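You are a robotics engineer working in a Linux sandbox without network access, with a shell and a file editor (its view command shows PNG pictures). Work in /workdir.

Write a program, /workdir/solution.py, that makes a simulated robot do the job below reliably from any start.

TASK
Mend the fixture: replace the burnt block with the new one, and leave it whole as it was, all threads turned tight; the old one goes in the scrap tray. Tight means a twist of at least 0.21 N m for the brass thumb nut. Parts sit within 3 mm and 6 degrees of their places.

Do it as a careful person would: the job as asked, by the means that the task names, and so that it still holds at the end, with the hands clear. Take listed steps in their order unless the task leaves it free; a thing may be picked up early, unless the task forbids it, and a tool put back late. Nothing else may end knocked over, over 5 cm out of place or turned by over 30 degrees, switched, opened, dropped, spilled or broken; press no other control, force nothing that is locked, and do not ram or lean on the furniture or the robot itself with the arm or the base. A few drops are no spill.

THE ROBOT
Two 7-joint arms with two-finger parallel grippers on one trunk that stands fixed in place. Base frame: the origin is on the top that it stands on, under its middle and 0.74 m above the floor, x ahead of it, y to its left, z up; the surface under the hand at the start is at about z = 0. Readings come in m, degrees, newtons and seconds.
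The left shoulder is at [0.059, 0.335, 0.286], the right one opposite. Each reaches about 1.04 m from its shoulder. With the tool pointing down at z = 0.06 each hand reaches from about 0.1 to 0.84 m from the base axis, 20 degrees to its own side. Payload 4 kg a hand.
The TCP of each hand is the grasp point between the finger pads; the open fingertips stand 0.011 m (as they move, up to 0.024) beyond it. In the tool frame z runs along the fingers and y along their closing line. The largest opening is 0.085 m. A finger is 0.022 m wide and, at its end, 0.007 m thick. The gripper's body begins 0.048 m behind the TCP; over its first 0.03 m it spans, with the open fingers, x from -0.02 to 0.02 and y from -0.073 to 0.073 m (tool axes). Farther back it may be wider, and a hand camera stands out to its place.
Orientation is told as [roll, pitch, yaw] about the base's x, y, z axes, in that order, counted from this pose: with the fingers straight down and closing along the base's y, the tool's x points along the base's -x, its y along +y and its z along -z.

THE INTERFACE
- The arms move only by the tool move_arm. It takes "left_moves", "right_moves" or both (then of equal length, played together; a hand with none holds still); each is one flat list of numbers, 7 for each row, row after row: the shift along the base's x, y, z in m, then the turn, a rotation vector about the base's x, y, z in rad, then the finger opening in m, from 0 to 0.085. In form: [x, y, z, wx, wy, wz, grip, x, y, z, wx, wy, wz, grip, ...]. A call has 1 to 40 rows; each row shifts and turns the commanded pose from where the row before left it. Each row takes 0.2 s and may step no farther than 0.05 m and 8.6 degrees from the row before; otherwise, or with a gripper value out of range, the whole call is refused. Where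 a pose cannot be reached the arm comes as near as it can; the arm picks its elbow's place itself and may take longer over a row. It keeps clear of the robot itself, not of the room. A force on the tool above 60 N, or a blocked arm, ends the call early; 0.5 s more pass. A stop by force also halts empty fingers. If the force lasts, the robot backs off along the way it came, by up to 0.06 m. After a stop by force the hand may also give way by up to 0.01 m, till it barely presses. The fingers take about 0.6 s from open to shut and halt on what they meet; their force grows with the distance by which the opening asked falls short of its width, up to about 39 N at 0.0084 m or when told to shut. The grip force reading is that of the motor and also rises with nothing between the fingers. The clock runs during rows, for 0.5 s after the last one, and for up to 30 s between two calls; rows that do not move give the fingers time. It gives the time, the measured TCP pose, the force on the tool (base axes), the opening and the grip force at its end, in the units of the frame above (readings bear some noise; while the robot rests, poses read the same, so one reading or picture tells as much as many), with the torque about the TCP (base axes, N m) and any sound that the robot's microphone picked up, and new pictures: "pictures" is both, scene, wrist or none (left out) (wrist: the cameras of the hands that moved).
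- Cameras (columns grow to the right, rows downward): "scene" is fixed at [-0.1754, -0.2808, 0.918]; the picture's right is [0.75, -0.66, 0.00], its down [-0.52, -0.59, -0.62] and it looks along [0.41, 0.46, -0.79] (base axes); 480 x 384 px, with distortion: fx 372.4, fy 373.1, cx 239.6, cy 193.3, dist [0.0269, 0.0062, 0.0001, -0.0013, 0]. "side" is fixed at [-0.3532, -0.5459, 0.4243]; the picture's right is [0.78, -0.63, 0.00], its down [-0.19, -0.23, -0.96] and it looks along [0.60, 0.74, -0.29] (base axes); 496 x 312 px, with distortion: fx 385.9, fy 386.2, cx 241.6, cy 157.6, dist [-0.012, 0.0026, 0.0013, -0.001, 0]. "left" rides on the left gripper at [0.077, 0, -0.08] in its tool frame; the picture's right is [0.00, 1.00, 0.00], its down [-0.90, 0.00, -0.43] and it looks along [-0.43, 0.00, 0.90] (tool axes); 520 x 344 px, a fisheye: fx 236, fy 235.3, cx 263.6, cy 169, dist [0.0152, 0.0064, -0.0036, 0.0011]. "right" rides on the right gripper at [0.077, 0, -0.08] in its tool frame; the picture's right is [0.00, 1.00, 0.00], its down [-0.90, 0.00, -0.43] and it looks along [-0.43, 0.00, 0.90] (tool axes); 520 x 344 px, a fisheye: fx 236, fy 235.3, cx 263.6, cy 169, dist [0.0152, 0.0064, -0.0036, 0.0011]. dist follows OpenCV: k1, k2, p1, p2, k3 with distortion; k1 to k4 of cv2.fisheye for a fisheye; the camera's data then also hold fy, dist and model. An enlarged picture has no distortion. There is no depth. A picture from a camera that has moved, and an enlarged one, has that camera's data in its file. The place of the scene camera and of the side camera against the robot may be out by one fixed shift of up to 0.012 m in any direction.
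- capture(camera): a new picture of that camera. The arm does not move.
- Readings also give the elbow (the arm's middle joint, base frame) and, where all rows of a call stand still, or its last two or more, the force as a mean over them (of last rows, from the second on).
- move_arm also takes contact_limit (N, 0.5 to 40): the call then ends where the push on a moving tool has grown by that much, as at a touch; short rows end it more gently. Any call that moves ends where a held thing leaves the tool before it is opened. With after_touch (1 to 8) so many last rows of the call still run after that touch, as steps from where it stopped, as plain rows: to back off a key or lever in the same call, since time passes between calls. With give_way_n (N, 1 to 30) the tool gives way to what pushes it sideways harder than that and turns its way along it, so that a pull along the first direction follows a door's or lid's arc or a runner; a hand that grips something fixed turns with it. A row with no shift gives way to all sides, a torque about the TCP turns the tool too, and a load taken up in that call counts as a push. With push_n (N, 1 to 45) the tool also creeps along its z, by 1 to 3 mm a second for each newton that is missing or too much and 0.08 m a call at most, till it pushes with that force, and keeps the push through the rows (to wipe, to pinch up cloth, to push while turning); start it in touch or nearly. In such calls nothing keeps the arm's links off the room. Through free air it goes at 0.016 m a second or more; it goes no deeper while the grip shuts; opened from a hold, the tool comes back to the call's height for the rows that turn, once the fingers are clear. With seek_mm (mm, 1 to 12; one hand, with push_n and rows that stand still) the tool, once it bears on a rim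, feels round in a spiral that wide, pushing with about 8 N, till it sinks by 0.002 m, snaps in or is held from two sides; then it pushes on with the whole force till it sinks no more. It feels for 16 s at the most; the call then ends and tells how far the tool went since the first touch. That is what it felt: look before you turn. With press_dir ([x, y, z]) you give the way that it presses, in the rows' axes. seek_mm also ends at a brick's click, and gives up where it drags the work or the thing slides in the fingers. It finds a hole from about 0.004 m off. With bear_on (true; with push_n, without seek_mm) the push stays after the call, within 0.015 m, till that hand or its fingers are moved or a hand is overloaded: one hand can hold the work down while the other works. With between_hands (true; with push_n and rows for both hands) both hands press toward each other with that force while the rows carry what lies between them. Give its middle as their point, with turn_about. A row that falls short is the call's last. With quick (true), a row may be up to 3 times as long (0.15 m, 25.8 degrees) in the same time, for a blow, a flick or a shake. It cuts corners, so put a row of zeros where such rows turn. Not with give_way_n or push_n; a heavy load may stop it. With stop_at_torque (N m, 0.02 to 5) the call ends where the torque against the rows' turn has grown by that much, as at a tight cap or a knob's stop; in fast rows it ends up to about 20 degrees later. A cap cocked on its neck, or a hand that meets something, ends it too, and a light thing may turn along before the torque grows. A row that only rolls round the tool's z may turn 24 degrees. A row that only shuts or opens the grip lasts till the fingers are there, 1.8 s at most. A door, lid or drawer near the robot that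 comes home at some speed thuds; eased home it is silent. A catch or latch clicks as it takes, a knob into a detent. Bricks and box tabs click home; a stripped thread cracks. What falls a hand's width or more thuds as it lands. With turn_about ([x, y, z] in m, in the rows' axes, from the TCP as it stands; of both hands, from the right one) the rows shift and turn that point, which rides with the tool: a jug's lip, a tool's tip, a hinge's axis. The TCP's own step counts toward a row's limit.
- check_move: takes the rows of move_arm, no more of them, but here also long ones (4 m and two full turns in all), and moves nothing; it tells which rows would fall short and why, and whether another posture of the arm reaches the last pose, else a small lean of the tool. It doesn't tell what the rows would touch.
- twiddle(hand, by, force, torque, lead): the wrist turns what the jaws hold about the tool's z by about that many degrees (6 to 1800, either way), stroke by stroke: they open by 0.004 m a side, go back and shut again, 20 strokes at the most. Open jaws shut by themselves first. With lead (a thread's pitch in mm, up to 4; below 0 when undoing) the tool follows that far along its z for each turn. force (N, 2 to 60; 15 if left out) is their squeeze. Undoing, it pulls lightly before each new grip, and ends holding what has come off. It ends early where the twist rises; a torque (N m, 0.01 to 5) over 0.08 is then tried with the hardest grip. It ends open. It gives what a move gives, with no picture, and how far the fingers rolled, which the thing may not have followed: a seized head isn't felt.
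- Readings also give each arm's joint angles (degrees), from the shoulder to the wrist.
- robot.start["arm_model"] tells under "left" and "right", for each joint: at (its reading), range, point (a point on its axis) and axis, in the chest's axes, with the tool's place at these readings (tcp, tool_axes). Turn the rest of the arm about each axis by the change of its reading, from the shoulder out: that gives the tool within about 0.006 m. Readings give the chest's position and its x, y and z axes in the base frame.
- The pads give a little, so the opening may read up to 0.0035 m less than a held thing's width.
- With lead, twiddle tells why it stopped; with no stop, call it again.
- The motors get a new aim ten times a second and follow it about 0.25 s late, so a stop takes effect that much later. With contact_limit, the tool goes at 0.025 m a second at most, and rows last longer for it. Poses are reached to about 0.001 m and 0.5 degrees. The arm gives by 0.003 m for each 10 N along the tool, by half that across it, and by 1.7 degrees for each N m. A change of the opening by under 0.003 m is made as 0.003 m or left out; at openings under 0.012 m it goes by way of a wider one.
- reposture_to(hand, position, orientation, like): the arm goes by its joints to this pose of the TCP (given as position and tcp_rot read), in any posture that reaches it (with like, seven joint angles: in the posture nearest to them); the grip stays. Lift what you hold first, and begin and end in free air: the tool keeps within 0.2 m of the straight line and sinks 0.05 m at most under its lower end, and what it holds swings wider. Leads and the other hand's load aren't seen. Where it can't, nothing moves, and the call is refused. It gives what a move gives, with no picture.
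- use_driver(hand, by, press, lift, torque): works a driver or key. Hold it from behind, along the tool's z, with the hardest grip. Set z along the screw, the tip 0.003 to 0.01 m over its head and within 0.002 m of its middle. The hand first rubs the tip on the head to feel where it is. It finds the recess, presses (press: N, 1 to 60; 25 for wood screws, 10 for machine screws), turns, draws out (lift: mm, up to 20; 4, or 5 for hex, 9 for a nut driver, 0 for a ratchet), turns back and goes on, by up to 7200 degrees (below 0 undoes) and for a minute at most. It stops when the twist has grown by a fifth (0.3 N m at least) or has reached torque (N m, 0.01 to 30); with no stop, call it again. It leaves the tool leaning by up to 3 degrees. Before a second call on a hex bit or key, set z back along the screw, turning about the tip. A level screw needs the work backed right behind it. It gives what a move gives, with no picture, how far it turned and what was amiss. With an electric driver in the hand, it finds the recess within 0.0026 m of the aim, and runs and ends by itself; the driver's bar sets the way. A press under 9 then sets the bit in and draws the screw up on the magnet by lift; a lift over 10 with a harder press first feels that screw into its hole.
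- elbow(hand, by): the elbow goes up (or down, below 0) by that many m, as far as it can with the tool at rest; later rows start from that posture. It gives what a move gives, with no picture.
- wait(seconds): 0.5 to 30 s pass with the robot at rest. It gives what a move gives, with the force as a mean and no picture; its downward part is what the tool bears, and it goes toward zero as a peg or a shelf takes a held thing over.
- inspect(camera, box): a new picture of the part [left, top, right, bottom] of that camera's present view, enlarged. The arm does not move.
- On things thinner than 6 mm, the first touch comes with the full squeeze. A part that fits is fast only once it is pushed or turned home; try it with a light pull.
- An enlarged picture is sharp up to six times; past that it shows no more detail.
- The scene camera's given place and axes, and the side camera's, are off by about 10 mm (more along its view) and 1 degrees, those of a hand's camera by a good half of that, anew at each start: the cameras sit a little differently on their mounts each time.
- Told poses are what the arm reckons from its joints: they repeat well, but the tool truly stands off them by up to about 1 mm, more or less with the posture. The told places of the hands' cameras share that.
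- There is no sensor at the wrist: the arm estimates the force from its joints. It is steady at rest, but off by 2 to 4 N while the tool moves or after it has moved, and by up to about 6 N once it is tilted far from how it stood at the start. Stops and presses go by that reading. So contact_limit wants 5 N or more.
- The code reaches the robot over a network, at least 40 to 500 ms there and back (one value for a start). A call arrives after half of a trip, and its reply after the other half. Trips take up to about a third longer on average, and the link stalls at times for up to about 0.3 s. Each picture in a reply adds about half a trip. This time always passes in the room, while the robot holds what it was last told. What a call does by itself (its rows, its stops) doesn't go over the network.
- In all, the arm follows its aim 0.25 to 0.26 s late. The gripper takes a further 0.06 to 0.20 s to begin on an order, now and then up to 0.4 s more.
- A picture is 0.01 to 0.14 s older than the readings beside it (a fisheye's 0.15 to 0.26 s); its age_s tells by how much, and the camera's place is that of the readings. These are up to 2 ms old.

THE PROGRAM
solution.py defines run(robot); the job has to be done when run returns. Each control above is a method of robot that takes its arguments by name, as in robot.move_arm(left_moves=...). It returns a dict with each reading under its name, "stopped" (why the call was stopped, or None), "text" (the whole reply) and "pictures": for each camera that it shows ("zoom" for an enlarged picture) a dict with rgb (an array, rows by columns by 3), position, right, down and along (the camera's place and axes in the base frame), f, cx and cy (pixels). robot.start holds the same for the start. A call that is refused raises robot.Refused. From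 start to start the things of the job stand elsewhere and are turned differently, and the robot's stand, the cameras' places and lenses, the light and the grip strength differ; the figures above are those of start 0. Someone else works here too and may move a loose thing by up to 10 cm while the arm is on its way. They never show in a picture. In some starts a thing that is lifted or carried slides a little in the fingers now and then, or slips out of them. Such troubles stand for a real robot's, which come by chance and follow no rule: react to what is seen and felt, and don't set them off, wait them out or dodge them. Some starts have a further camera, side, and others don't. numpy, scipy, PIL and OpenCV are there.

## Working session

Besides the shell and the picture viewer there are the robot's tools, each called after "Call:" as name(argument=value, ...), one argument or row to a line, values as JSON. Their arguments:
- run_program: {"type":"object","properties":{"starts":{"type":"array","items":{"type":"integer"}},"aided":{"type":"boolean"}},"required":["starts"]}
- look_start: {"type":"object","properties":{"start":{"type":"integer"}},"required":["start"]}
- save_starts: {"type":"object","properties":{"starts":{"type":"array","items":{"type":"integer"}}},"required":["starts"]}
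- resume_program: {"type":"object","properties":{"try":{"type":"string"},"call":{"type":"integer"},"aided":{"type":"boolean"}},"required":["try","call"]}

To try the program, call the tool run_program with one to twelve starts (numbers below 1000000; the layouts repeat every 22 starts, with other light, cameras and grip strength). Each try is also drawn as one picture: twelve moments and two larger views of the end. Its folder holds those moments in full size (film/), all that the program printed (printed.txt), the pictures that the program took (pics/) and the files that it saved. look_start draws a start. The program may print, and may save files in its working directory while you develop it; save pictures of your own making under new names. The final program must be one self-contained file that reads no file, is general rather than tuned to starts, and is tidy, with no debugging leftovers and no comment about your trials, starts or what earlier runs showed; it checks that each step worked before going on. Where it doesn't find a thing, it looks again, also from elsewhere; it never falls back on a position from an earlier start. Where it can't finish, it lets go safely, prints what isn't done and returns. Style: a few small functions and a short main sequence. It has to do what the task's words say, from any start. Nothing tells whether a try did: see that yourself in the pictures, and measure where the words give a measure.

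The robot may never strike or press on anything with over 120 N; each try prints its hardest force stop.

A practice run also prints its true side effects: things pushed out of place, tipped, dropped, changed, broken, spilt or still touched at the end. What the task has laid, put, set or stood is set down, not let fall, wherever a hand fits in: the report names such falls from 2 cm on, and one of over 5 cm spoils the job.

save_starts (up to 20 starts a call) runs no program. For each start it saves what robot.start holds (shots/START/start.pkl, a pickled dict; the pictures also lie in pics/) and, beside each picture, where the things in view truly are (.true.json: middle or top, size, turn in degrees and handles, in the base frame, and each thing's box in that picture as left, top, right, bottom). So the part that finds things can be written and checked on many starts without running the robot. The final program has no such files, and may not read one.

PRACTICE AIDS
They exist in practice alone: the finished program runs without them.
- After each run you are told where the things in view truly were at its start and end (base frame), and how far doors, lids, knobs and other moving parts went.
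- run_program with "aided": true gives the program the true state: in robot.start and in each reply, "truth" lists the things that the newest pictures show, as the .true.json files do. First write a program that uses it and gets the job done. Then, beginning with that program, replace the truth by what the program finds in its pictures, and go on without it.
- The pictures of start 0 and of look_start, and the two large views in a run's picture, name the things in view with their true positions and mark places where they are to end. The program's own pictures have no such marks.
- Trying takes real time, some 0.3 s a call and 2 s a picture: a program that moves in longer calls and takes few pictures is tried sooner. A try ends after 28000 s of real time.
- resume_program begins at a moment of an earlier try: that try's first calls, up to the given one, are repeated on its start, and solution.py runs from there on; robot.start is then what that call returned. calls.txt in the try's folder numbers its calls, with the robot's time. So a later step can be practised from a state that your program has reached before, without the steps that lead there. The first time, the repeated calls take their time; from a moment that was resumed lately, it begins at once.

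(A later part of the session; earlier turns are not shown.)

```bash
cd /workdir; cat dev/p2.py dev/p3.py
```

```text
class Part:
    """A box or a cylinder. Its frame rests `foot` above the bench, or as one of `tipped` (height, roll, pitch) tells.
    The fingers close along the y of that frame, or of one of `grips` in it, and reach `depth` beyond its origin.
    The part goes `entry` deep onto the fixture, into its `seat`."""

    def __init__(self, name, colour, size, foot, tipped=(), grips=(), seat=None, depth=0.0, entry=0.0, boss=0.0):
        self.name, self.colour, self.round, self.seat, self.entry = name, colour, size[0] == size[1], seat, entry
        self.on, self.local, self.lost, self.width, half = None, shift(x=9), 0, size[1], np.array(size) / 2
        rim = circle(half[0], 0, 32) if self.round else grid([-half[0], half[0]], [-half[1], half[1]], [0])
        self.corners = np.vstack([rim + [0, 0, half[2]], rim - [0, 0, half[2]], circle(boss, -foot, 32 * (boss > 0))])
        self.solid = grid(*(np.linspace(-h, h, int(h / 0.006) + 2) for h in half[:2]), [-foot, half[2]])
        self.lies = [shift(z=z, roll=np.radians(roll), pitch=np.radians(pitch)) for z, roll, pitch in [(foot, 0, 0), *tipped]]
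        # The turns that leave it looking the same, the frames of the hand that take it, and what each of those costs.
        self.turns = shift(yaw=np.arange(0, 6.28, np.pi / 8 if self.round else np.pi))
        if name == 'spacer':
            self.turns = np.vstack([self.turns, self.turns @ shift(pitch=np.pi)])
        grip, shallow, aside, pitch, yaw = grid(range(len(grips) + 1), np.arange(0, min(depth + 0.004, 0.011), 0.002), [0, 1, -1],
                                                np.arange(24) * np.pi / 12, [0, np.pi]).T
        holds = np.array([np.eye(4), *grips])[grip.astype(int)] @ shift(pitch=pitch) @ shift(yaw=yaw)
        holds = holds @ shift(aside * max(0.006, half[0] / 2.5), z=finger_reach(self.span(holds)) - depth + shallow)
        clear = (placed(inv(holds), self.corners)[..., 2].max(1) < 0.055) & (abs(aside * np.sin(pitch)) * half[0] < 0.025)
        self.holds, self.hold_costs = holds[clear], (40 * shallow + 0.35 * abs(aside) + (grip > 0))[clear]
        self.plain_holds = holds[clear & (shallow == 0) & (aside == 0)]

    def span(self, holds):
        """The part's width between the fingers."""
        return np.ptp(placed(inv(holds), self.corners)[..., 1], axis=-1).round(4)

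    @property
    def frame(self):
        return self.local if self.on is None else self.on.frame @ self.local

    def note(self, at, on=None):
        """Notes where the part is, and on what it rides."""
        self.on, self.local, self.lost = on, at if on is None else inv(on.frame) @ at, 0

    def points(self):
        return placed(self.frame, self.corners)

    def stands(self):
        """Whether it stands upright on the bench, as far as is known."""
        return self.on is None and not self.lost and lean(self.frame @ self.turns).min() < 0.1

    def fit(self, views, at, free=(0, 1, 5), reach=0.008):
        """The share of the outline that is seen with the nearby frame that suits the pictures best, and that frame."""
        def residue(values):
            return np.concatenate([edge[3] * view.misfit(edge, moved(at, values, free)) for view, edge in edges] + [0.003 * values])

        for far in (reach, reach / 2, 0.002, 0.001):
            edges = [(view, view.edges(self, at, far)) for view in views]
            values = optimize.least_squares(residue, np.zeros(len(free)), loss='cauchy', f_scale=far / 4, x_scale=0.01, gtol=1e-14, max_nfev=12).x
            at = moved(at, values, free)
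        return np.mean([edge[3] * (abs(view.misfit(edge, at)) < 0.0007) for view, edge in edges]), at

    def refit(self, views, at, free=(0, 1, 5), tries=12):
        """The same, tried again from scattered frames as long as much of the outline stays unseen."""
        found = first = self.fit(views, at, free)
        for _ in range(tries):
            if found[0] < 0.75:
                jump = RANDOM.normal(0, [0.012, 0.012, 0.008, 0.3, 0.3, 0.15])[list(free)]
                found = best([found, self.fit(views, moved(found[1], jump, free), free)])
        return found if found[0] > first[0] + 0.08 else first


class View:
    """A picture of a hand camera, its colours counted against the bench's."""

    def __init__(self, picture, arm):
        self.picture, self.told = picture, np.eye(4)
        self.told[:3] = np.array([picture[key] for key in ('right', 'down', 'along', 'position')]).T
        self.camera = self.told @ arm.mount
        self.rgb = cv2.GaussianBlur(picture['rgb'].astype(np.float32), (0, 0), 0.8)
        tint = np.log((self.rgb + 6) / (arm.bench_colour + 6)).astype(np.float32)
        light, red, yellow = tint.mean(2), tint[..., 0] - tint[..., 1], (tint[..., 0] + tint[..., 1]) / 2 - tint[..., 2]
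        chroma = np.hypot(red, yellow)
        plain = light[(chroma < 0.1) & (abs(light) < 0.45)]
        light -= np.median(plain) if plain.size > 0.1 * light.size else 0
        grey, warm = 2 - chroma / 0.18, tint[..., 0] - tint[..., 2]
        patch = np.ones((int(0.06 * picture['f'] / max(self.camera[2, 3], 0.1)) | 1,) * 2)
        dark = np.minimum(-light, cv2.morphologyEx(light, cv2.MORPH_BLACKHAT, patch))  # A wide shadow is not dark.
        self.classes = dict(
            orange=np.minimum(red - 0.25 * yellow, yellow) / 0.3,
            yellow=(np.minimum(yellow, yellow - 1.3 * red) - 0.05) / 0.35,
            blue=(-yellow - 0.1) / 0.35,
            black=np.minimum(np.minimum((dark - 0.25) / 0.4, grey + 0.7), (0.22 - warm) / 0.1),
            brown=np.minimum(np.minimum(warm / 0.12, (0.65 - warm) / 0.15), (-light - 0.05) / 0.2),
            silver=np.minimum((light - 0.04) / 0.2, grey),
            bench=np.minimum(np.minimum(0.5 - light, light + 0.75) / 0.15, 2.2 - chroma / 0.1))

    def project(self, points, camera=None):
        local, picture = placed(inv(self.camera if camera is None else camera), points), self.picture
        scale = 1 / np.maximum(local[:, 2], 1e-3)
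        if picture.get('model') == 'fisheye':
            off = np.hypot(local[:, 0], local[:, 1]) + 1e-9
            angle = np.arctan2(off, local[:, 2]).clip(0, 1.5)
            scale = angle * np.polyval([*picture['dist'][::-1], 1], angle ** 2) / off
        return local[:, :2] * scale[:, None] * [picture['f'], picture.get('fy', picture['f'])] + [picture['cx'], picture['cy']]

    def sample(self, image, pixels):
        return cv2.remap(image, pixels.astype(np.float32), None, cv2.INTER_LINEAR, borderValue=(np.nan,) * 3)

    def commonest(self, points):
        """The colour that most of these points have."""
        colours = self.sample(self.rgb, self.project(points)[None])[0]
        tints = np.log(colours + 6) - 0.85 * np.log(colours + 6).mean(1, keepdims=True)
        alike = norm(tints[:, None] - tints, axis=2) < 0.03
        return np.median(colours[alike[alike.sum(1).argmax()]], axis=0)

    def pins(self, at):
        """How much the speckles on a block in that frame speak for its pins being on that side."""
        sight = self.camera[:3, 3] - at[:3, 3]
        size, image = int(0.003 * self.picture['f'] / norm(sight)) | 1, np.log(self.rgb + 6)
        speckles = size * np.sqrt(sum(cv2.cornerMinEigenVal(layer, size) for layer in cv2.split(image)).clip(0))
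        pixels = self.project(placed(at, grid(np.linspace(-0.026, 0.026, 14), np.linspace(-0.009, 0.009, 6), [0.013, 0.016])))
        return np.nan_to_num(self.sample(speckles, pixels[None]) - 0.3).mean() * max(0.2 + at[:3, 2] @ sight / norm(sight), 0)

    def boss(self, at):
        """How sharply the rim of a boss shows on the upper face of a nut in that frame."""
        face = at @ shift(z=0.008 * np.sign(at[2, 2]) - 0.0027)
        pixels = np.array([self.project(placed(face, circle(radius, 0, 32))) for radius in np.linspace(0.006, 0.009, 7)])
        return abs(np.diff(self.sample(np.log(self.rgb[..., 0] + 6), pixels), axis=0)).max(0).mean()

    def pads(self, at):
        """Whether the dark pads show on top of the nest plate in that frame."""
        pixels = self.project(placed(at, grid([-0.042, 0.042], [-0.015, 0.015], [0.006])))
        return self.sample(self.classes['blue'], pixels[None]).mean() < 0.6

    def edges(self, part, at, reach):
        """Points of the part's outline, their outward normals, the edges found along these and how clear those are."""
        pixels = self.project(placed(at, part.corners))
        hull = cv2.convexHull(pixels.astype(np.float32), returnPoints=False).ravel()
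        hull = np.r_[hull, hull[0]]
        sides = np.diff(pixels[hull], axis=0)
        ends = np.r_[0, np.cumsum(norm(sides, axis=1) * (np.diff(hull // 64) == 0))]  # A boss is an outline of its own.
        along = (np.arange(120) + 0.5) / 120 * ends[-1]
        points = np.c_[tuple(np.interp(along, ends, part.corners[hull, i]) for i in range(3))]
        normals = (sides[:, ::-1] * [1, -1] / norm(sides, axis=1, keepdims=True))[np.searchsorted(ends, along) - 1]
        per_metre = self.picture['f'] / placed(inv(self.camera) @ at, points)[:, 2].clip(0.05)
        steps = np.arange(-int(reach * per_metre.mean()) - 5, int(reach * per_metre.mean()) + 6)
        lines = self.project(placed(at, points))[:, None] + normals[:, None] * steps[:, None]
        profile = self.sample(self.classes[part.colour], lines)
        drop = ndimage.correlate1d(profile.clip(0, 1), [1, 1, 1, 0, 0, 0, -1, -1, -1], axis=1) / 3
        outside = ndimage.correlate1d(profile.clip(0, 1), [0, 0, 0, 0, 0, 0, 1, 1, 1], axis=1) / 3
        strength = norm(np.gradient(self.sample(self.rgb, lines), axis=1), axis=2)
        score = np.nan_to_num(drop.clip(0, 0.6) * (1.1 - outside) * np.sqrt(strength) * -np.gradient(profile.clip(-0.3), axis=1))
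        row, best = np.arange(len(points)), (score * (1 - 0.3 * (steps / steps[-1]) ** 2))[:, 4:-4].argmax(1) + 4
        before, peak, after = (score[row, best + i] for i in (-1, 0, 1))
        between = np.clip((before - after) / np.minimum(2 * (before - 2 * peak + after), -1e-6), -1, 1)
        clear = np.nan_to_num(np.minimum(drop[row, best] / 0.5, strength[row, best] / 5)).clip(0, 1)
        return points, normals / per_metre[:, None], lines[row, best] + normals * between[:, None], clear

    def misfit(self, edges, at, camera=None):
        points, normals, found, clear = edges
        return ((self.project(placed(at, points), camera) - found) * normals).sum(1)


class Bench:
    """A map of the bench top: where it is bare, and how high things stand on it."""
    CELL, CORNER, SHAPE = 0.0025, np.array([-0.25, -0.9]), (300, 760)

    def __init__(self):
        self.places = (self.CORNER + grid(*map(np.arange, self.SHAPE)) * self.CELL).reshape(*self.SHAPE, 2)
        self.bare, self.parts, self.kept, (x, y) = np.zeros(self.SHAPE, bool), [], [], self.places.transpose(2, 0, 1)
        # Nothing passes over the arms' feet or the mast, and the hand is wary of coming near them.
        self.tall = np.any([self.distance(foot - [back, 0]) < 0.049 for foot in FEET for back in (0, 0.03)], 0) | ((x < 0.031) & (abs(y) < 0.031))
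        # The arms' shoulders and the furniture on the wall overhang the bench.
        self.ceiling = np.select([np.minimum(*map(self.distance, FEET)) < 0.062, x > 0.38], [0.23, 0.28], 9)
        self.fixed = np.select([self.tall | (x < 0.065) & (abs(y) < 0.025), self.distance([0, 0]) < 0.055], [0.12, 0.07])

    def distance(self, place):
        return norm(self.places - place, axis=-1)

    def cells(self, points):
        index = ((points[..., :2] - self.CORNER) / self.CELL).round().astype(int).clip(0, np.array(self.SHAPE) - 1)
        return index[..., 0], index[..., 1]

    def from_above(self, view, image, z):
        pixels = view.project(np.c_[self.places.reshape(-1, 2), np.broadcast_to(z, self.SHAPE).ravel()])
        return np.nan_to_num(view.sample(image, pixels.reshape(*self.SHAPE, 2)))

    def widened(self, image, margin):
        return cv2.dilate(np.float32(image), cv2.getStructuringElement(cv2.MORPH_ELLIPSE, (2 * round(margin / self.CELL) + 1,) * 2))

    def cover(self, points, margin=0.0):
        """The cells under these points' convex hull."""
        cover = np.zeros(self.SHAPE, np.uint8)
        cv2.fillConvexPoly(cover, cv2.convexHull(np.int32(np.c_[self.cells(points)[::-1]])), 1)
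        return self.widened(cover, margin) > 0

    def note_bare(self, view):
        """Adds the wide, smooth stretches of the bench's colour in this picture."""
        light = np.log(cv2.GaussianBlur(view.rgb.mean(2), (0, 0), 0.8) + 6)
        smooth = self.from_above(view, np.float32((view.classes['bench'] > 0.5) & (np.hypot(*np.gradient(light)) < 0.035)), 0) > 0.5
        rays = self.places - view.camera[:2, 3]
        for foot in FEET - view.camera[:2, 3]:
            smooth &= norm(rays * (rays @ foot / (rays ** 2).sum(-1)).clip(0, 1)[..., None] - foot, axis=-1) > 0.05
        labels, count = ndimage.label(ndimage.binary_opening(smooth, iterations=2))
        each = np.arange(count + 1)
        bright = ndimage.mean(self.from_above(view, view.classes['silver'].clip(0, 1), 0), labels, each)
        self.bare |= ((np.bincount(labels.ravel()) * self.CELL ** 2 > 0.015) & (bright < 0.6) & (each > 0))[labels]

    def note_strangers(self, eyes):
        """Takes all else that isn't bare, or hidden by a part, for a thing that stands the higher the wider it is."""
        known = np.zeros(self.SHAPE, bool)
        for points in (part.points() for part in self.parts):
            eye = min(eyes, key=lambda eye: norm(eye - points[0]))
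            known |= self.cover(np.vstack([points, eye + (points - eye) * eye[2] / (eye[2] - points[:, 2:])]), 0.03)
        height = 0.02 + 3 * ndimage.distance_transform_edt(~self.bare) * self.CELL
        behind_stand = abs(self.places[..., 0] + 0.06) < 0.06
        self.fixed = np.maximum(self.fixed, np.select([self.bare | known, behind_stand], [0, height.clip(0, 0.05)], height))
        y, top = self.places[..., 1], np.r_[self.places[self.bare, 1], -0.4, 0.4]
        self.ceiling[(y < top.min()) | (y > top.max())] = -1  # Shelves may stand right at the bench's ends.

    def tops(self, parts):
        """How high these parts stand, cell by cell."""
        tops = np.zeros(self.SHAPE)
        for part in parts:
            cover = self.cover(part.points()) * part.points()[:, 2].max()
            if 'tray' in part.name:
                cover[ndimage.binary_erosion(cover, iterations=2)] = 0.004
            tops = np.maximum(tops, cover)
        return tops

    def update(self, without=None, margin=0.01):
        """Maps how high all but this part and the held ones stand, with a margin and with a wider one."""
        lying = [part for part in self.parts if part is not without and not isinstance(part.on, Arm)]
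        tops = np.maximum(self.fixed, self.tops(lying))
        self.heights = np.maximum(self.widened(tops * ~self.tall, margin), self.tall)
        self.wary = np.maximum(self.widened(tops, 0.01), self.widened(self.tall, 0.038))

    def room(self, points, headroom=0.0):
        """How far these points, as a group, stand above what lies under them; -1 if they meet an overhang."""
        cells, z = self.cells(points), points[..., 2]
        return np.where(z + headroom > self.ceiling[cells], -1, z - self.heights[cells]).min(-1)

    def near(self, points):
        """The share of these points that come near something."""
        return (points[..., 2] < self.wary[self.cells(points)]).mean(-1)

    def ways_out(self, part):
        """The short shifts that take the part farthest from all that stands higher than its underside, the best first."""
        free, ways = self.heights < part.points()[:, 2].min() + 0.006, circle(0.04, 0, 16)
        room = ndimage.distance_transform_edt(free) - ndimage.distance_transform_edt(~free)
        return ways[np.argsort(-sum(room[self.cells(placed(part.frame, part.solid) + share * ways[:, None])].min(1) for share in (0.5, 1)))[:7]]

    def spots(self, part, lie):
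        """Frames on bare bench where the part lies that way, well away from all else and from where it is, the nearest first."""
        taken = [other.points() for other in self.parts if other is not part] + [points for width, points in self.kept if width != part.width]
        taken = np.any([self.cover(points, 0.015) for points in taken], 0)
        room = ndimage.distance_transform_edt(self.bare & ~taken & (self.fixed == 0) & (self.places[..., 0] > -0.07)) * self.CELL
        places = self.places[::7, ::7][((room > part.width / 2 + 0.012) & (self.places[..., 0] < 0.32))[::7, ::7]]
        spots = shift(*places.T[..., None], yaw=np.arange(0, 6.28, np.pi / (8 if part.round else 12))).reshape(-1, 4, 4) @ lie
        spots = spots[(room[self.cells(placed(spots, part.solid))].min(-1) > 0.012) & (apart(spots, part.frame) > 0.015)]
        return spots[np.argsort(apart(spots, part.frame))]

    def search(self, views, part, lie, where=True, level=None):
        """The score and frame with which the part and its riders stand out best in these cells, on that level or else on what lies there."""
        mean = lambda image, kernel: cv2.filter2D(np.float32(image), -1, np.float32(kernel / kernel.sum()))
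        shown = lambda colour, z: np.mean([self.from_above(view, view.classes[colour].clip(0, 1), z) for view in views], 0)
        group = [(part, np.eye(4))] + [(rider, rider.local) for rider in self.parts if rider.on is part and rider.colour in ('blue', 'yellow')]
        others = [other for other in self.parts if part not in (other, other.on) and not other.lost]
        tops, found = self.tops(others) * (part.seat is not None), []
        floor = tops if level is None else np.full(self.SHAPE, level)
        trust = where * (self.places[..., 0] < 0.39) * np.select([self.fixed == 0, self.fixed < 0.07], [1, 0.6])
        for other in others:
            if other.colour == part.colour:
                trust[self.cover(other.points(), 0.005)] = 0
            elif other.colour == 'brown' and part.colour == 'black':  # The scorch is black, too.
                trust[self.cover(other.points(), 0.005)] *= 0.45
        colours = [shown(one.colour, floor + lie[2, 3] + at[2, 3]) * trust for one, at in group]
        bare = np.maximum(shown('bench', 0), tops > 0)
        for turned in shift(yaw=np.arange(0, 0.1 if part.round and abs(lie[2, 2]) > 0.9 else np.pi, 0.1)) @ lie:
            shapes = [self.cover(placed(turned @ at, one.corners) + [*self.places[64, 64], 0])[:129, :129] for one, at in group]
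            bands = [self.widened(shape, 0.03) - self.widened(shape, 0.012) for shape in shapes]
            score = np.mean([mean(colour, shape) - mean(colour, band) for colour, shape, band in zip(colours, shapes, bands)], 0)
            score *= np.sqrt(mean(bare, bands[0]).clip(0.1))
            found.append((score.max(), shift(*self.places.reshape(-1, 2)[score.argmax()], floor.flat[score.argmax()]) @ turned))
        return best(found)
```

```bash
cd /workdir; cat dev/p4.py
```

```text
class Job:
    """The things of the job and the steps that handle them."""

    def __init__(self, robot):
        self.robot, self.bench, self.arm, self.main, self.shunned, self.decoys = robot, Bench(), None, None, [], []
        self.arms = [Arm(robot, side) for side in ('left', 'right')]
        self.tray = Part('scrap tray', 'orange', (0.16, 0.12, 0.03), 0.015)
        self.base = Part('fixture base', 'orange', (0.216, 0.116, 0), 0.052)
        self.new, self.burnt = (Part(name, colour, (0.072, 0.04, 0.024), 0.012, [(0.02, 90, 0), (0.036, 0, 90), (0.018, 0, 180)], [shift(yaw=np.pi / 2)],
                                     shift(z=0.012), 0.003, 0.008) for name, colour in (('new block', 'yellow'), ('burnt block', 'brown')))
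        self.plate = Part('nest plate', 'blue', (0.18, 0.052, 0.008), 0.004, [], [], shift(z=0.029), 0.0025, 0.064)
        self.bar = Part('press bar', 'silver', (0.1795, 0.0355, 0), 0.026, [(0.02, 49, 0), (0.02, -49, 0)], [], shift(z=0.073), 0.019, 0.026)
        self.spacers = [Part('spacer', 'black', (0.02, 0.02, 0.03), 0.015, [(0.01, 0, 90)], [shift(roll=np.pi / 2)],
                             shift(x, z=0.048), 0.009, 0.056) for x in POSTS]
        self.nuts = [Part('thumb nut', 'yellow', (0.028, 0.028, 0.0106), 0.0107, [(0.013, 0, -90), (0.013, 0, 90), (0.0053, 0, 180)],
                          [shift(z=-0.0027, roll=np.pi / 2)], shift(x, z=0.0907), 0.008, 0.009, boss=0.0072) for x in POSTS]
        posts = [Part('post', None, (0.008, 0.008, 0), 0, seat=shift(x, z=0.089)) for x in POSTS]
        guides = [Part('guide', 'black', (0.02, 0.052, 0), 0, seat=shift(x, z=0.012)) for x in (-0.032, 0.032)]
        self.riders = [self.burnt, self.plate, self.bar, *self.spacers, *self.nuts, *posts, *guides]
        for part in self.riders:
            part.on, part.local = self.base, shift(z=-THREAD * (part in self.nuts)) @ part.seat

    # Finding things

    def survey(self):
        """Maps the bench from above, finds the things and chooses the arm for the fixture."""
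        views, bench = [], self.bench
        for arm in self.arms:
            arm.draw_in()
            view = arm.look()
            arm.bench_colour = view.commonest(grid(np.linspace(-0.03, 0.3, 20), np.linspace(-0.35, 0.35, 50) - 0.25 * arm.sense, [0]))
            views.append(View(view.picture, arm))
            bench.note_bare(views[-1])
        for arm in self.arms:
            arm.park()
        for part, riders in ((self.tray, []), (self.base, self.riders), (self.new, [])):
            bench.parts += [part, *riders]
            score, at = best(bench.search([view], part, part.lies[0]) for view in views)
            part.note(shift(*at[:2, 3], yaw=pose_of(at)[5]) @ part.lies[0])
        bench.note_strangers([view.camera[:3, 3] for view in views])
        ease = lambda arm, *parts: min(0.2, *(arm.posture(part.frame @ part.turns @ part.holds[0])[1].max() for part in parts))
        self.main = max(self.arms, key=lambda arm: 10 * ease(arm, self.burnt, *self.spacers) + (ease(arm, self.new) > 0) / 2
                        + min(len(self.spots(self.plate, self.plate.lies[0], [arm])) / 80, 1))

    def calibrate(self, thing, arm):
        """Looks at a thing from several sides to learn how the camera sits on the hand."""
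        self.regain(thing)
        views, values, end = [], np.zeros(9), 0.7 * thing.corners[:, 0].max()
        for x, z, wrist in ((0, 0.19, 0), (0, 0.19, 2.1), (-end, 0.16, 1), (end, 0.16, -1), (0, 0.19, -2.1)):
            self.travel(arm, self.upright(arm, shift(z=z) @ thing.frame @ shift(x), wrist, 0.01), OPEN)
            views.append(arm.look(thing.points()))
            thing.note(thing.fit(views[-1:], thing.frame, reach=0.02)[1], thing.on)
        start, details = thing.frame, [thing] + [part for part in (self.bar, *self.nuts) if part.on is thing]
        edges = [(view, np.eye(4), view.edges(thing, thing.refit([view], start, (0, 1, 2, 5))[1], 0.001)) for view in views]
        for reach in (0.003, 0.0015, 0):
            def residue(values):
                at, mount = moved(start, values[6:], (0, 1, 5)), frame(values[:6])
                return np.concatenate([edge[3] * view.misfit(edge, at @ seat, view.told @ mount) for view, seat, edge in edges] + [0.01 * values])

            values = optimize.least_squares(residue, values, loss='cauchy', f_scale=0.0003, x_scale=0.01, gtol=1e-14).x
            arm.mount = frame(values[:6])
            thing.note(moved(start, values[6:], (0, 1, 5)), thing.on)
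            views = [View(view.picture, arm) for view in views]
            edges = [(view, inv(thing.frame) @ part.frame, view.edges(part, part.frame, reach)) for view in views for part in details]
        likely = norm(values[:3]) < 0.045 and norm(values[3:6]) < 0.07
        arm.calibrated = likely and np.median([thing.fit([view], thing.frame)[0] for view in views]) > 0.5
        if not arm.calibrated:
            arm.mount, thing.lost = np.eye(4), 1
            raise Trouble(f'the {thing.name} is not where it was')
        return True

    def locate(self, part, enough=0.55, tries=12):
        """Looks whether a thing is still in its place, and notes that place more exactly."""
        part = self.base if part.on is self.base else part
        seen, at = part.refit([self.arm.look(part.points())], part.frame, tries=tries)
        if seen < enough:
            part.lost = 1
            raise Trouble(f'the {part.name} is not where it was')
        if seen > 0.5:
            part.note(at, part.on)

    def support(self, part, at):
        """The base if the part is seated in that frame, the tray if it lies in there, else None."""
        if part in (self.tray, self.base):
            return None
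        x, y, z = (inv(self.base.frame @ part.seat) @ at)[:3, 3]
        if np.hypot(x, y) < 0.003 and -0.003 - THREAD * (part in self.nuts) < z < 0.003 and lean(at @ part.turns).min() < 0.1:
            return self.base
        return self.tray if (abs(placed(inv(self.tray.frame) @ at, part.corners)) < [0.082, 0.062, 0.07]).all() else None

    def look_round(self, at, points=None):
        """Pictures of that place from three sides, by the arm that is at work unless that is too far for it."""
        able = [self.arm or self.main] + [arm for arm in self.arms if arm.calibrated]
        views, arm = [], min(able, key=lambda arm: max(norm(at[:2, 3] - arm.shoulder[:2]), 0.75))
        for wrist in np.array([-2, 0, 2]) * np.sign(-arm.joints[6] or 1) + RANDOM.uniform(-0.4, 0.4):
            self.travel(arm, self.upright(arm, shift(*at[:2, 3], 0.2), wrist, 0.03 if points is not None else 0.08), OPEN)
            views.append(arm.look(points))
        return views

    def guesses(self, part, views, where):
        """Scores and frames for the part in each way that it may lie in these cells, and for its being caught on the fixture."""
        if part.seat is None or not self.arm.calibrated:
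            return [self.bench.search(views, part, part.lies[0], where)]
        level = (self.base.frame @ part.seat - part.lies[0])[2, 3] + 0.01
        return [*(self.bench.search(views, part, lie, where) for lie in part.lies),
                self.bench.search(views, part, part.lies[0], where & self.bench.cover(self.base.points(), 0.02), level)]

    def examine(self, part, views, at):
        """The frame that suits close pictures of a place best, a level one if that will do, and how much of the outline is seen."""
        guesses = self.guesses(part, views, self.bench.distance(at[:2, 3]) < 0.03 + norm(part.corners[0]))
        if not self.arm.calibrated:  # Its pictures don't agree yet.
            return part.refit(views[-1:], guesses[0][1], (0, 1, 2, 5))[0], guesses[0][1]
        found = [part.refit(views, start, tries=6) for score, start in guesses if score > 0 or start is guesses[0][1]]
        if len(guesses) == 1:
            return found[0]
        found.append(part.fit(views, self.base.frame @ part.seat, (0, 1, 2, 5)))
        seen, at = best([(found[0][0] + 0.05, found[0][1]), *found])
        if seen < 0.75:
            leaning = best(part.refit(views, start, range(6), 30 // len(found)) for _, start in found)
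            seen, at = best([(seen, at), (leaning[0] - 0.12, leaning[1])])
        if 'block' in part.name and sum(view.pins(at @ shift(roll=np.pi)) - view.pins(at) for view in views) > 0:
            at = at @ shift(roll=np.pi)
        if part in self.nuts and abs(at[2, 2]) > 0.8 and (at[2, 2] < 0) != (np.mean([view.boss(at) for view in views]) > 0.08):
            at = at @ shift(z=-0.0054, roll=np.pi)
        return seen, at

    def find(self, part):
        """Looks for a lost thing, first widely, then closely, and notes how it lies. Each new try looks from elsewhere."""
        bench, tries = self.bench, part.lost - 1
        part.lost += 1
        views = self.look_round(shift(*RANDOM.uniform(-0.05, 0.05, 2) * min(tries, 3)) @ part.frame)
        decoys = [bench.distance(decoy) > max(0.025, part.corners[:, 0].max() / 2) for decoy in self.decoys]
        near = best(self.guesses(part, views, np.all([bench.distance(part.frame[:2, 3]) < 0.2 + 0.1 * tries, *decoys], 0)))[1]
        views = self.look_round(near, placed(near, part.corners * 1.3))
        seen, at = self.examine(part, views, near)
        twin = any(other is not part and other.name == part.name and apart(at, other.frame) < 0.01 for other in bench.parts)
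        if twin or seen < max(0.6 - 0.08 * tries, 0.3) or placed(at, part.corners)[:, 2].min() < -0.005:
            self.decoys = [*self.decoys[-1:], near[:2, 3]]
            raise Trouble(f'the {part.name} is not to be seen')
        if part is self.plate and not any(view.pads(at) for view in views) or part is self.bar and lean(at) < 0.2 and at[2, 3] < 0.016:
            raise Trouble(f'the {part.name} lies upside down')
        self.decoys = []
        part.note(at, self.support(part, at))

    def regain(self, *things):
        for thing in things:
            if thing and thing.lost:
                self.find(thing)

    # Planning and moving

    def failures(self, hands):
        """How often the present step has failed with the hand about there."""
        return sum((apart(hands, other) < 0.06) & (abs(hands - other).max((-1, -2)) < 0.2) for other in self.shunned)

    def cost(self, arm, hands, widths, tilt=0.8, spare=0.0):
        """How awkward these frames of the hand are for grips that wide; infinite where it would touch something or fall short."""
        ease = np.minimum(arm.posture(hands)[1], arm.posture(shift(z=HOVER) @ hands)[1])
        failed = self.failures(hands)
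        cost = np.where((ease > spare) & (lean(hands) < tilt) & (failed < 3), (0.35 - ease).clip(0) * (1 + 4 * lean(hands)) + 0.3 * failed, np.inf)
        for width in np.unique(widths):
            these = (cost < np.inf) & (widths == width)
            points = placed(hands[these], hand_points(width))
            cost[these] += np.where(self.bench.room(points, 0.15) > 0, 2 * self.bench.near(points) ** 0.5, np.inf)
        return cost

    def upright(self, arm, at, wrist, leeway=0.0):
        """A pose there, or with some leeway nearby, with the fingers down and the last joint near that angle."""
        self.bench.update(margin=0.005)
        around = np.vstack([[0, 0, 0], *(circle(times * leeway, 0, 8) for times in (1, 2, 4, 8))])
        hands = shift(*(at[:3, 3] + around).T[..., None], yaw=np.arange(0, 6.28, 0.1)).reshape(-1, 4, 4)
        cost = self.cost(arm, hands, 0.036).clip(0, 99) + abs(arm.posture(hands)[0][:, 6] - wrist)
        return arm.pose_for(hands[np.argmin(cost + 15 * apart(hands @ shift(-leeway / 2), at))])

    def served(self, spots, part, arms):
        """Some of the spots where all these arms take the part easily: from above or, if it is tipped, aslant so as to right it."""
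        self.bench.update(part)
        for arm in arms * (len(spots) > 0):
            holds, tipped, slope = part.plain_holds, lean(spots[0]), (spots[0] @ part.plain_holds)[:, 2]
            if tipped > 0.1:
                holds = holds[(lean(holds) < tipped - 0.45) & (slope[:, 2] > 0.7) & ((slope[:, 0] < -0.6) | (abs(slope[:, 0] - 0.5) < 0.1))]
            else:
                holds = holds[(lean(holds) < 0.1) & (part.span(holds) == part.width)]
            cost = self.cost(arm, shift(z=0.003 * tipped) @ spots[:, None] @ holds, part.span(holds), spare=0.1 + 0.06 * tipped)
            spots = spots[(cost < 0.6).any(1)]
            if not len(spots):
                break
        return spots[np.isin(np.arange(len(spots)) + 1, np.geomspace(1, len(spots) + 1, 4000).astype(int))]

    def spots(self, part, lie, arms):
        return self.served(self.bench.spots(part, lie), part, arms)

    def keep_room(self):
        """Keeps spots free for the long parts, and one where a block can go from one hand to the other."""
        for part, arms in ((self.plate, [self.main]), (self.bar, [self.main]), (self.new, self.arms)):
            self.bench.kept += [(part.width, placed(spot, part.corners)) for spot in self.spots(part, part.lies[0], arms)[:1]]

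    def plan(self, part, goals, on=None):
        """The arm, hold and goal that move the part with the least tilt and travel; None if there are none."""
        self.bench.update(part, 0.0025)
        held, fixture, found = part.on in self.arms, self.base in (on, part.on), [(-np.inf, None)]
        turns, holds = (part.turns[:1], inv(part.local)[None]) if held else (part.turns, part.holds)
        widths, tilt, slant = part.span(holds), 0.6 if fixture else 0.8, np.arccos((goals[:, 2, :3] @ holds[:, :3, 2].T).clip(-1, 1))
        for arm in [part.on] if held else [self.main] if fixture else self.arms:
            starts = part.frame @ turns[:, None] @ holds
            wrist = arm.posture(starts)[0][..., 6]
            first = 0 * wrist if held else self.cost(arm, starts, widths, tilt) + lean(starts) + part.hold_costs + 0.01 * abs(wrist - arm.joints[6])
            rough = first.min(0) + slant + apart(goals, part.frame)[:, None] + 0.6 * (arm is not self.arm)
            rough[(slant > tilt + 0.3 * (on is None)) | (fixture & (widths != part.width))] = np.inf
            order = np.argsort(rough, axis=None)[:np.isfinite(rough).sum()]
            for batch in range(0, len(order), 12000):
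                goal, hold = np.unravel_index(order[batch:batch + 12000], rough.shape)
                ends, turn = eased(goals[goal] @ holds[hold]), first.argmin(0)[hold]
                total = rough[goal, hold] + self.cost(arm, shift(z=0.002 * (on is None)) @ ends, widths[hold], tilt) + 0.04 * abs(arm.posture(ends)[0][:, 6] - wrist[turn, hold])
                i = total.argmin()
                if total[i] < np.inf:
                    found.append((-total[i], (arm, turns[turn[i]] @ holds[hold[i]], goals[goal[i]] @ inv(turns[turn[i]]))))
                    break
        return best(found)[1]

    def door(self, arm, toward):
        """The pose by which the arm passes between its home and the work: on that side, if there is room, else on the inner one."""
< truncated lines 225-242 >
...hare - 2) - 1).clip(0))):  # It may straighten to turn.
            ways = arm.aim + share * (goal - arm.aim) + np.sin(np.pi * share) ** 0.7 * bows[:, None]
            bearing = np.unwrap(np.arctan2(*(ways[..., :2] - arm.shoulder[:2]).T[::-1]).T)[..., None]
            ways[..., 3:] = arm.aim[3:] + turned * (goal - arm.aim)[3:]
            ways[..., 3:5] *= tilted
            ways[..., 5:] += bearing - bearing[:, :1] - turned * (bearing[:, -1:] - bearing[:, :1])
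            paths += list(ways)
        paths = np.array(paths)
        for _ in range(2):
            lift, (joints, ease) = (0.018 - bench.room(placed(frame(paths), points))).clip(0), arm.posture(frame(paths))
            blocked = (lift > 0.3) | (ease < -0.25)
            z = paths[..., 2] + lift * ~blocked
            paths[..., 2] = np.minimum(np.maximum.accumulate(z, 1), np.maximum.accumulate(z[:, ::-1], 1)[:, ::-1])
        barred = (blocked & ~np.logical_and.accumulate(blocked, 1)).any(1) | blocked[:, -1]  # A way may begin in a bad place.
        barred |= abs(np.diff(joints[..., 6])).max(1) > 3
        lengths = norm(np.diff(paths[..., :3], axis=1), axis=2).sum(1)
        risk = 3 * bench.near(placed(frame(paths), points)) ** 0.5 + len(load) * 0.3 * bench.widened(bench.fixed > 0, 0.05)[bench.cells(paths)]
        risk += 30 * (blocked | (ease < 0)) + 5 * self.failures(frame(paths))
        way = np.argmin(lengths + 2 * z.max(1) + (0.3 - ease.min(1)).clip(0) + risk.mean(1) + 99 * barred)
        if barred[way]:
            raise Trouble('there is no clear way')
        count = int(max(lengths[way] / 0.028, abs(np.diff(paths[way, :, 3:], axis=0)).sum() / 0.135)) + 1
        path = paths[way, np.linspace(0, len(share) - 1, count + 1).round().astype(int)]
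        path[:, 2] = ndimage.maximum_filter1d(path[:, 2], 3)
        for leg in np.array_split(path, len(path) // (8 if abs(path[:, 3:5]).max() < 0.6 else 3) + 1):  # Tilting swings the elbow.
            if not arm.move(*leg, leg[-1]):
                self.shunned.insert(0, arm.frame)
                raise Trouble('the arm was stopped on its way')
            arm.tuck()

    def retire(self):
        if self.arm:
            self.travel(self.arm, self.door(self.arm, self.arm.frame))
            self.arm.reposture(self.arm.home)
            self.arm.park()
        self.arm = None

    # Handling things

    def lower(self, arm, pose):
        if not (arm.move(pose, contact_limit=12) and arm.settle(pose)):
            raise Trouble('the fingers met something')

    def pick(self, arm, part, hold, doubt):
        """Takes the part in that hold and lifts it clear of its place. Without doubt about that place, it may be out of sight."""
        hand, width = part.frame @ hold, part.span(hold)
        above = part.points()[:, 2].max() + 0.012 - placed(hand, hand_points(width))[:, 2].min()
        self.travel(arm, raised(arm.pose_for(hand) + above * slanted_up(hand), max(HOVER - above, 0)), width + SLACK)
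        self.locate(part, 0.55 * doubt)
        if apart(part.frame @ hold, hand) > 0.008:
            raise Trouble(f'the {part.name} has been moved')
        arm.settle(arm.pose_for(part.frame @ hold) + above * slanted_up(hand))
        if part.on is not self.base:
            self.locate(part, 0.3 * doubt)
        pose = arm.pose_for(part.frame @ hold)
        self.lower(arm, pose)
        arm.grip(width - 0.009)
        self.bench.update(part)
        lift = 0.012 - min(self.bench.room(placed(part.frame, part.solid)), 0)
        before, part.on, part.local = (part.on, part.local), arm, inv(hold)
        if not arm.holds(part):
            raise Trouble(f'the fingers missed the {part.name}')
        if not arm.move(raised(pose, lift), contact_limit=18):
            if arm.holds(part):
                arm.move(pose, contact_limit=12)
                part.on, part.local, part.lost = *before, 1
            raise Trouble(f'the {part.name} did not come away')

    def sink(self, arm, part, down, entry):
        """Lowers the held part till it rests, feeling for the way in where it catches; True if it got down."""
        for _ in range(3):
            if not arm.holds(part) or arm.move(down, down, contact_limit=10, step=0.003) or arm.pose[2] < down[2] + 0.003:
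                break
            if entry and arm.holds(part):
                arm.read(self.robot.move_arm(**{arm.side + '_moves': [0.0] * 6 + [arm.gap]}, push_n=8, seek_mm=4, press_dir=[0, 0, -1]), new_aim=True)
                down[:2] = arm.pose[:2]
        return arm.holds(part) and arm.pose[2] < down[2] + 0.014

    def put(self, arm, part, goal, on):
        """Sets the held part down in the goal frame: on the base, in the tray or on the bench, and looks if it rests so."""
        entry, seat = part.entry * (on is self.base), inv(on.frame) @ goal if on else goal
        self.travel(arm, raised(arm.pose_for(eased(goal @ inv(part.local))), entry + (0.06 if on is self.tray else 0.02)))
        if on and part not in (self.plate, self.bar):  # These two hide the base.
            self.locate(on, 0.35)
        seen, at = part.fit([arm.look(part.points())], part.frame, [2])
        if seen > 0.55 and at[2, 3] < part.frame[2, 3] - 0.002:
            part.note(at, arm)
        goal = on.frame @ seat if on else goal
        down = arm.pose_for(eased(goal @ inv(part.local)))
        arm.settle(raised(down, entry + 0.012))
        if not self.sink(arm, part, down, entry):
            self.base.lost = int(entry > 0)
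            raise Trouble(f'the {part.name} did not go down')
        high = arm.pose[2] > down[2] + 0.0035
        part.note(goal, on)
        arm.release()
        seen, at = part.refit([arm.look(part.points())], goal)
        if seen < (0.3 if on is self.tray else 0.45) or (self.support(part, at) is not on if on else high):
            part.lost = 1
            raise Trouble(f'the {part.name} does not rest where it was put')
        part.note(goal if entry else at, on)
        if entry:
            self.locate(on, 0.35)

    def drag(self, part):
        """Draws a part that is hemmed in toward the open, with the shut fingertips pressed on it."""
        self.bench.update(part, 0.0025)
        along, pitch, yaw = grid([0, 0.6, -0.6, 0.9, -0.9], [0, 0.26, -0.26, 0.52, -0.52], np.arange(0, 6.28, 0.13)).T
        points = placed(part.frame, along[:, None] * [(np.ptp(part.corners[:, 0]) - part.width) / 2, 0, 0])
        hands = shift(*points.T, pitch=pitch, yaw=yaw) @ shift(z=finger_reach(0))
        for way in self.bench.ways_out(part):
            costs = [self.cost(arm, hands, 0) + self.cost(arm, shift(*way) @ hands, 0) for arm in self.arms] + lean(hands) + 2 * abs(along)
            if costs.min() < np.inf:
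                arm = self.arms[costs.min(1).argmin()]
                pose = arm.pose_for(hands[costs.min(0).argmin()])
                self.travel(arm, raised(pose, HOVER), 0.001)
                arm.move(pose, pose, contact_limit=6)
                arm.move(arm.aim, arm.aim + np.r_[way, 0, 0, 0], step=0.003, push_n=6, press_dir=[0, 0, -1])
                arm.aim = arm.pose
                return

    def bring(self, part, goals=None, on=None):
        """Brings the part into one of the goal frames on a thing, or else to a free spot. Where that takes
        unscrewing, a new grip or a turn over first, it does only that and returns nothing true."""
        held, doubt = part.on in self.arms, not part.lost
        if not held:
            self.regain(self.base, on, part)
        if on and part.on is on:
            return True
        if part in self.nuts and part.on is self.base:
            return self.undo(part)
        plan, takers = on and not held and self.plan(part, on.frame @ goals, on), self.arms if on is self.tray else [self.main]
        detours = (self.plan(part, self.spots(part, lie, arms)) for lie in part.lies for arms in (takers, []))
        arm, hold, goal = plan or next(filter(None, detours), [None] * 3)
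        if not arm:
            if not part.on:
                self.drag(part)
            part.lost = int(not held)
            raise Trouble(f'there is no way to move the {part.name}')
        if not arm.calibrated:
            return not self.calibrate(self.base if part.round and norm(self.base.frame[:2, 3] - arm.shoulder[:2]) < 0.7 else part, arm)
        if not held:
            self.shunned.append(part.frame @ hold)
            self.pick(arm, part, hold, doubt)
            self.shunned.pop()
        self.shunned.append(eased(goal @ hold))
        self.put(arm, part, goal, on if plan else None)
        self.shunned.pop()
        return bool(plan) if on else part.stands()

    def stage(self, part):
        """Leaves the new block where the main arm takes it easily, or brings it to such a place."""
        return (part.stands() and len(self.served(part.frame[None], part, [self.main]))) or self.bring(part)

    def recover(self, part):
        """Gets the hand clear after a step that went wrong."""
        arm = self.arm
        if part.on is arm and not arm.holds(part):
            part.on, part.local, part.lost = None, shift(*arm.pose[:2]) @ part.lies[0], 1
        if part.on is not arm:
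            arm.grip(max(arm.gap, min(arm.opening + SLACK, OPEN)))
        up = np.r_[arm.aim[:2], max(arm.aim[2], min(arm.aim[2] + 0.07, 0.2)), arm.aim[3:]]
        away = up[:2] - FEET[norm(FEET - up[:2], axis=1).argmin()]
        arm.move(up, up) or arm.move(up + np.r_[0.2 * away, 0, 0, 0, 0])
        arm.tuck()

    def insist(self, step, part, *where):
        """Repeats a step, getting clear after each mishap, till it is done."""
        self.shunned, reason = [], f'the {part.name} could not be moved'
        for _ in range(24):
            try:
                if step(part, *where):
                    return
            except (Trouble, self.robot.Refused) as trouble:
                reason = trouble
                self.recover(part)
        raise Trouble(reason)

    # Threads

    def sweep(self, nut):
        """The hand's poses at both ends of the longest clear stroke round a nut, the undoing way."""
        middle = self.upright(self.main, nut.frame @ nut.holds[0], 0)
        poses = middle + np.linspace(-2.4, 2.4, 49)[:, None] * [0, 0, 0, 0, 0, 1]
        poses[:, 5] -= self.main.sense * self.main.posture(frame(middle))[0][6]
        self.bench.update(nut)
        runs = ndimage.label(self.cost(self.main, frame(poses), nut.width) < np.inf)[0]
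        return poses[runs == np.bincount(runs, runs > 0).argmax()][[0, -1]]

    def strokes(self, nut, sense, most):
        """Turns a nut off (sense 1) or on (-1) by strokes of the wrist; tells the turns after each, still gripping."""
        arm = self.main
        self.travel(arm, raised(self.sweep(nut).mean(0), HOVER), nut.width + SLACK)
        self.locate(nut)
        first, last = self.sweep(nut)[::sense]
        middle, stroke, left = (first + last) / 2, (last - first)[5] / 2 / np.pi, (nut.seat - nut.local)[2, 3]
        rise = lambda turns: np.clip(turns * LEAD, left - THREAD, left)
        arm.settle(raised(middle, 0.025))
        self.lower(arm, middle)
        for done in np.arange(0, sense * most, stroke):
            arm.move(raised(first, rise(done)), gap=nut.width + 0.012)
            arm.grip(nut.width - 0.006)
            if not arm.holds(nut):
                nut.lost = 1
                raise Trouble('the fingers missed a thumb nut')
            arm.move(raised(last, rise(done + stroke)))
            yield abs(done + stroke)
            arm.grip(nut.width + 0.012)
        arm.move(raised(first.clip(middle - 1, middle + 1), rise(done + stroke)))

    def undo(self, nut):
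        """Unscrews a nut till it comes away in the hand."""
        arm, top, left = self.main, (self.base.frame @ nut.seat @ nut.holds[0])[2, 3], (nut.seat - nut.local)[2, 3]
        for turns in self.strokes(nut, 1, 10):
            if turns > 0.9 + left / LEAD and (arm.move(raised(arm.aim, 0.02), contact_limit=10) or arm.pose[2] > top + 0.008):
                nut.on, nut.local = arm, inv(nut.holds[0])
                return
        raise Trouble('a thumb nut does not come off')

    def twist(self, nut, torque):
        """Turns the nut on by a third of a turn; True if the twist rose to that torque."""
        arm, start = self.main, self.main.aim
        reply = self.robot.twiddle(hand=arm.side, by=120, lead=LEAD * 1000, torque=torque)
        arm.read(reply, new_aim=True)
        lowest = (self.base.frame @ nut.seat @ nut.holds[0])[2, 3] - THREAD
        arm.move(np.r_[start[:2], max(arm.pose[2], lowest), start[3:]], gap=nut.width + 0.012)
        return 'rose to the torque' in (reply['stopped'] or '')

    def tighten(self, nut):
        """Screws a nut on till the twist is well over the tight one, and looks whether it is down on the bar."""
        if not self.bring(nut, nut.seat @ nut.turns, self.base):
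            return False
        for _ in self.strokes(nut, -1, 4.2):
            pass
        tight = any(self.twist(nut, TIGHT) for _ in range(14))
        for torque in [TIGHT, TIGHT, 2 * TIGHT] * tight:
            self.twist(nut, torque)
        arm, nut.local = self.main, shift(z=-THREAD) @ nut.seat
        arm.release()
        self.locate(nut)
        seen, at = nut.fit([arm.look(nut.points())], nut.frame, (0, 1))
        if not tight or seen < 0.45 or apart(at, nut.frame) > 0.0025:
            nut.lost = 1
            raise Trouble('a thumb nut is not tight')
        return True

    def let_go(self):
        """Sets down whatever a hand still holds and takes the hands away."""
        arm = self.arm
        if any(part.on is arm for part in self.bench.parts if arm):
            arm.move(np.r_[arm.aim[:2], 0.01, arm.aim[3:]], contact_limit=8)
            arm.release()


def tray_places(part):
    """Frames for the part on the tray's floor, any way up and well inside its walls."""
    inside = grid([0, -0.015, 0.015, -0.03, 0.03], [0, -0.015, 0.015], np.arange(0, 6.2, np.pi / 6))
    goals = np.vstack([shift(inside[:, 0], inside[:, 1], -0.011, yaw=inside[:, 2]) @ lie for lie in part.lies])
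    return goals[(np.abs(placed(goals, part.corners)[..., :2]) < [0.06, 0.04]).all((1, 2))]


def run(robot):
    job = Job(robot)
    stack = [job.plate, *job.spacers, job.bar]
    try:
        job.survey()
        job.insist(job.calibrate, job.base, job.main)
        job.keep_room()
        job.insist(job.stage, job.new)
        for part in [*job.nuts, *stack[::-1]]:
            job.insist(job.bring, part)
        job.insist(job.bring, job.burnt, tray_places(job.burnt), job.tray)
        for part in [job.new, *stack, *job.nuts]:
            job.insist(job.bring, part, part.seat @ part.turns, job.base)
        for nut in job.nuts:
            job.insist(job.tighten, nut)
        job.retire()
    except (Trouble, robot.Refused) as trouble:
        job.let_go()
        print('The fixture is not mended:', trouble)
```

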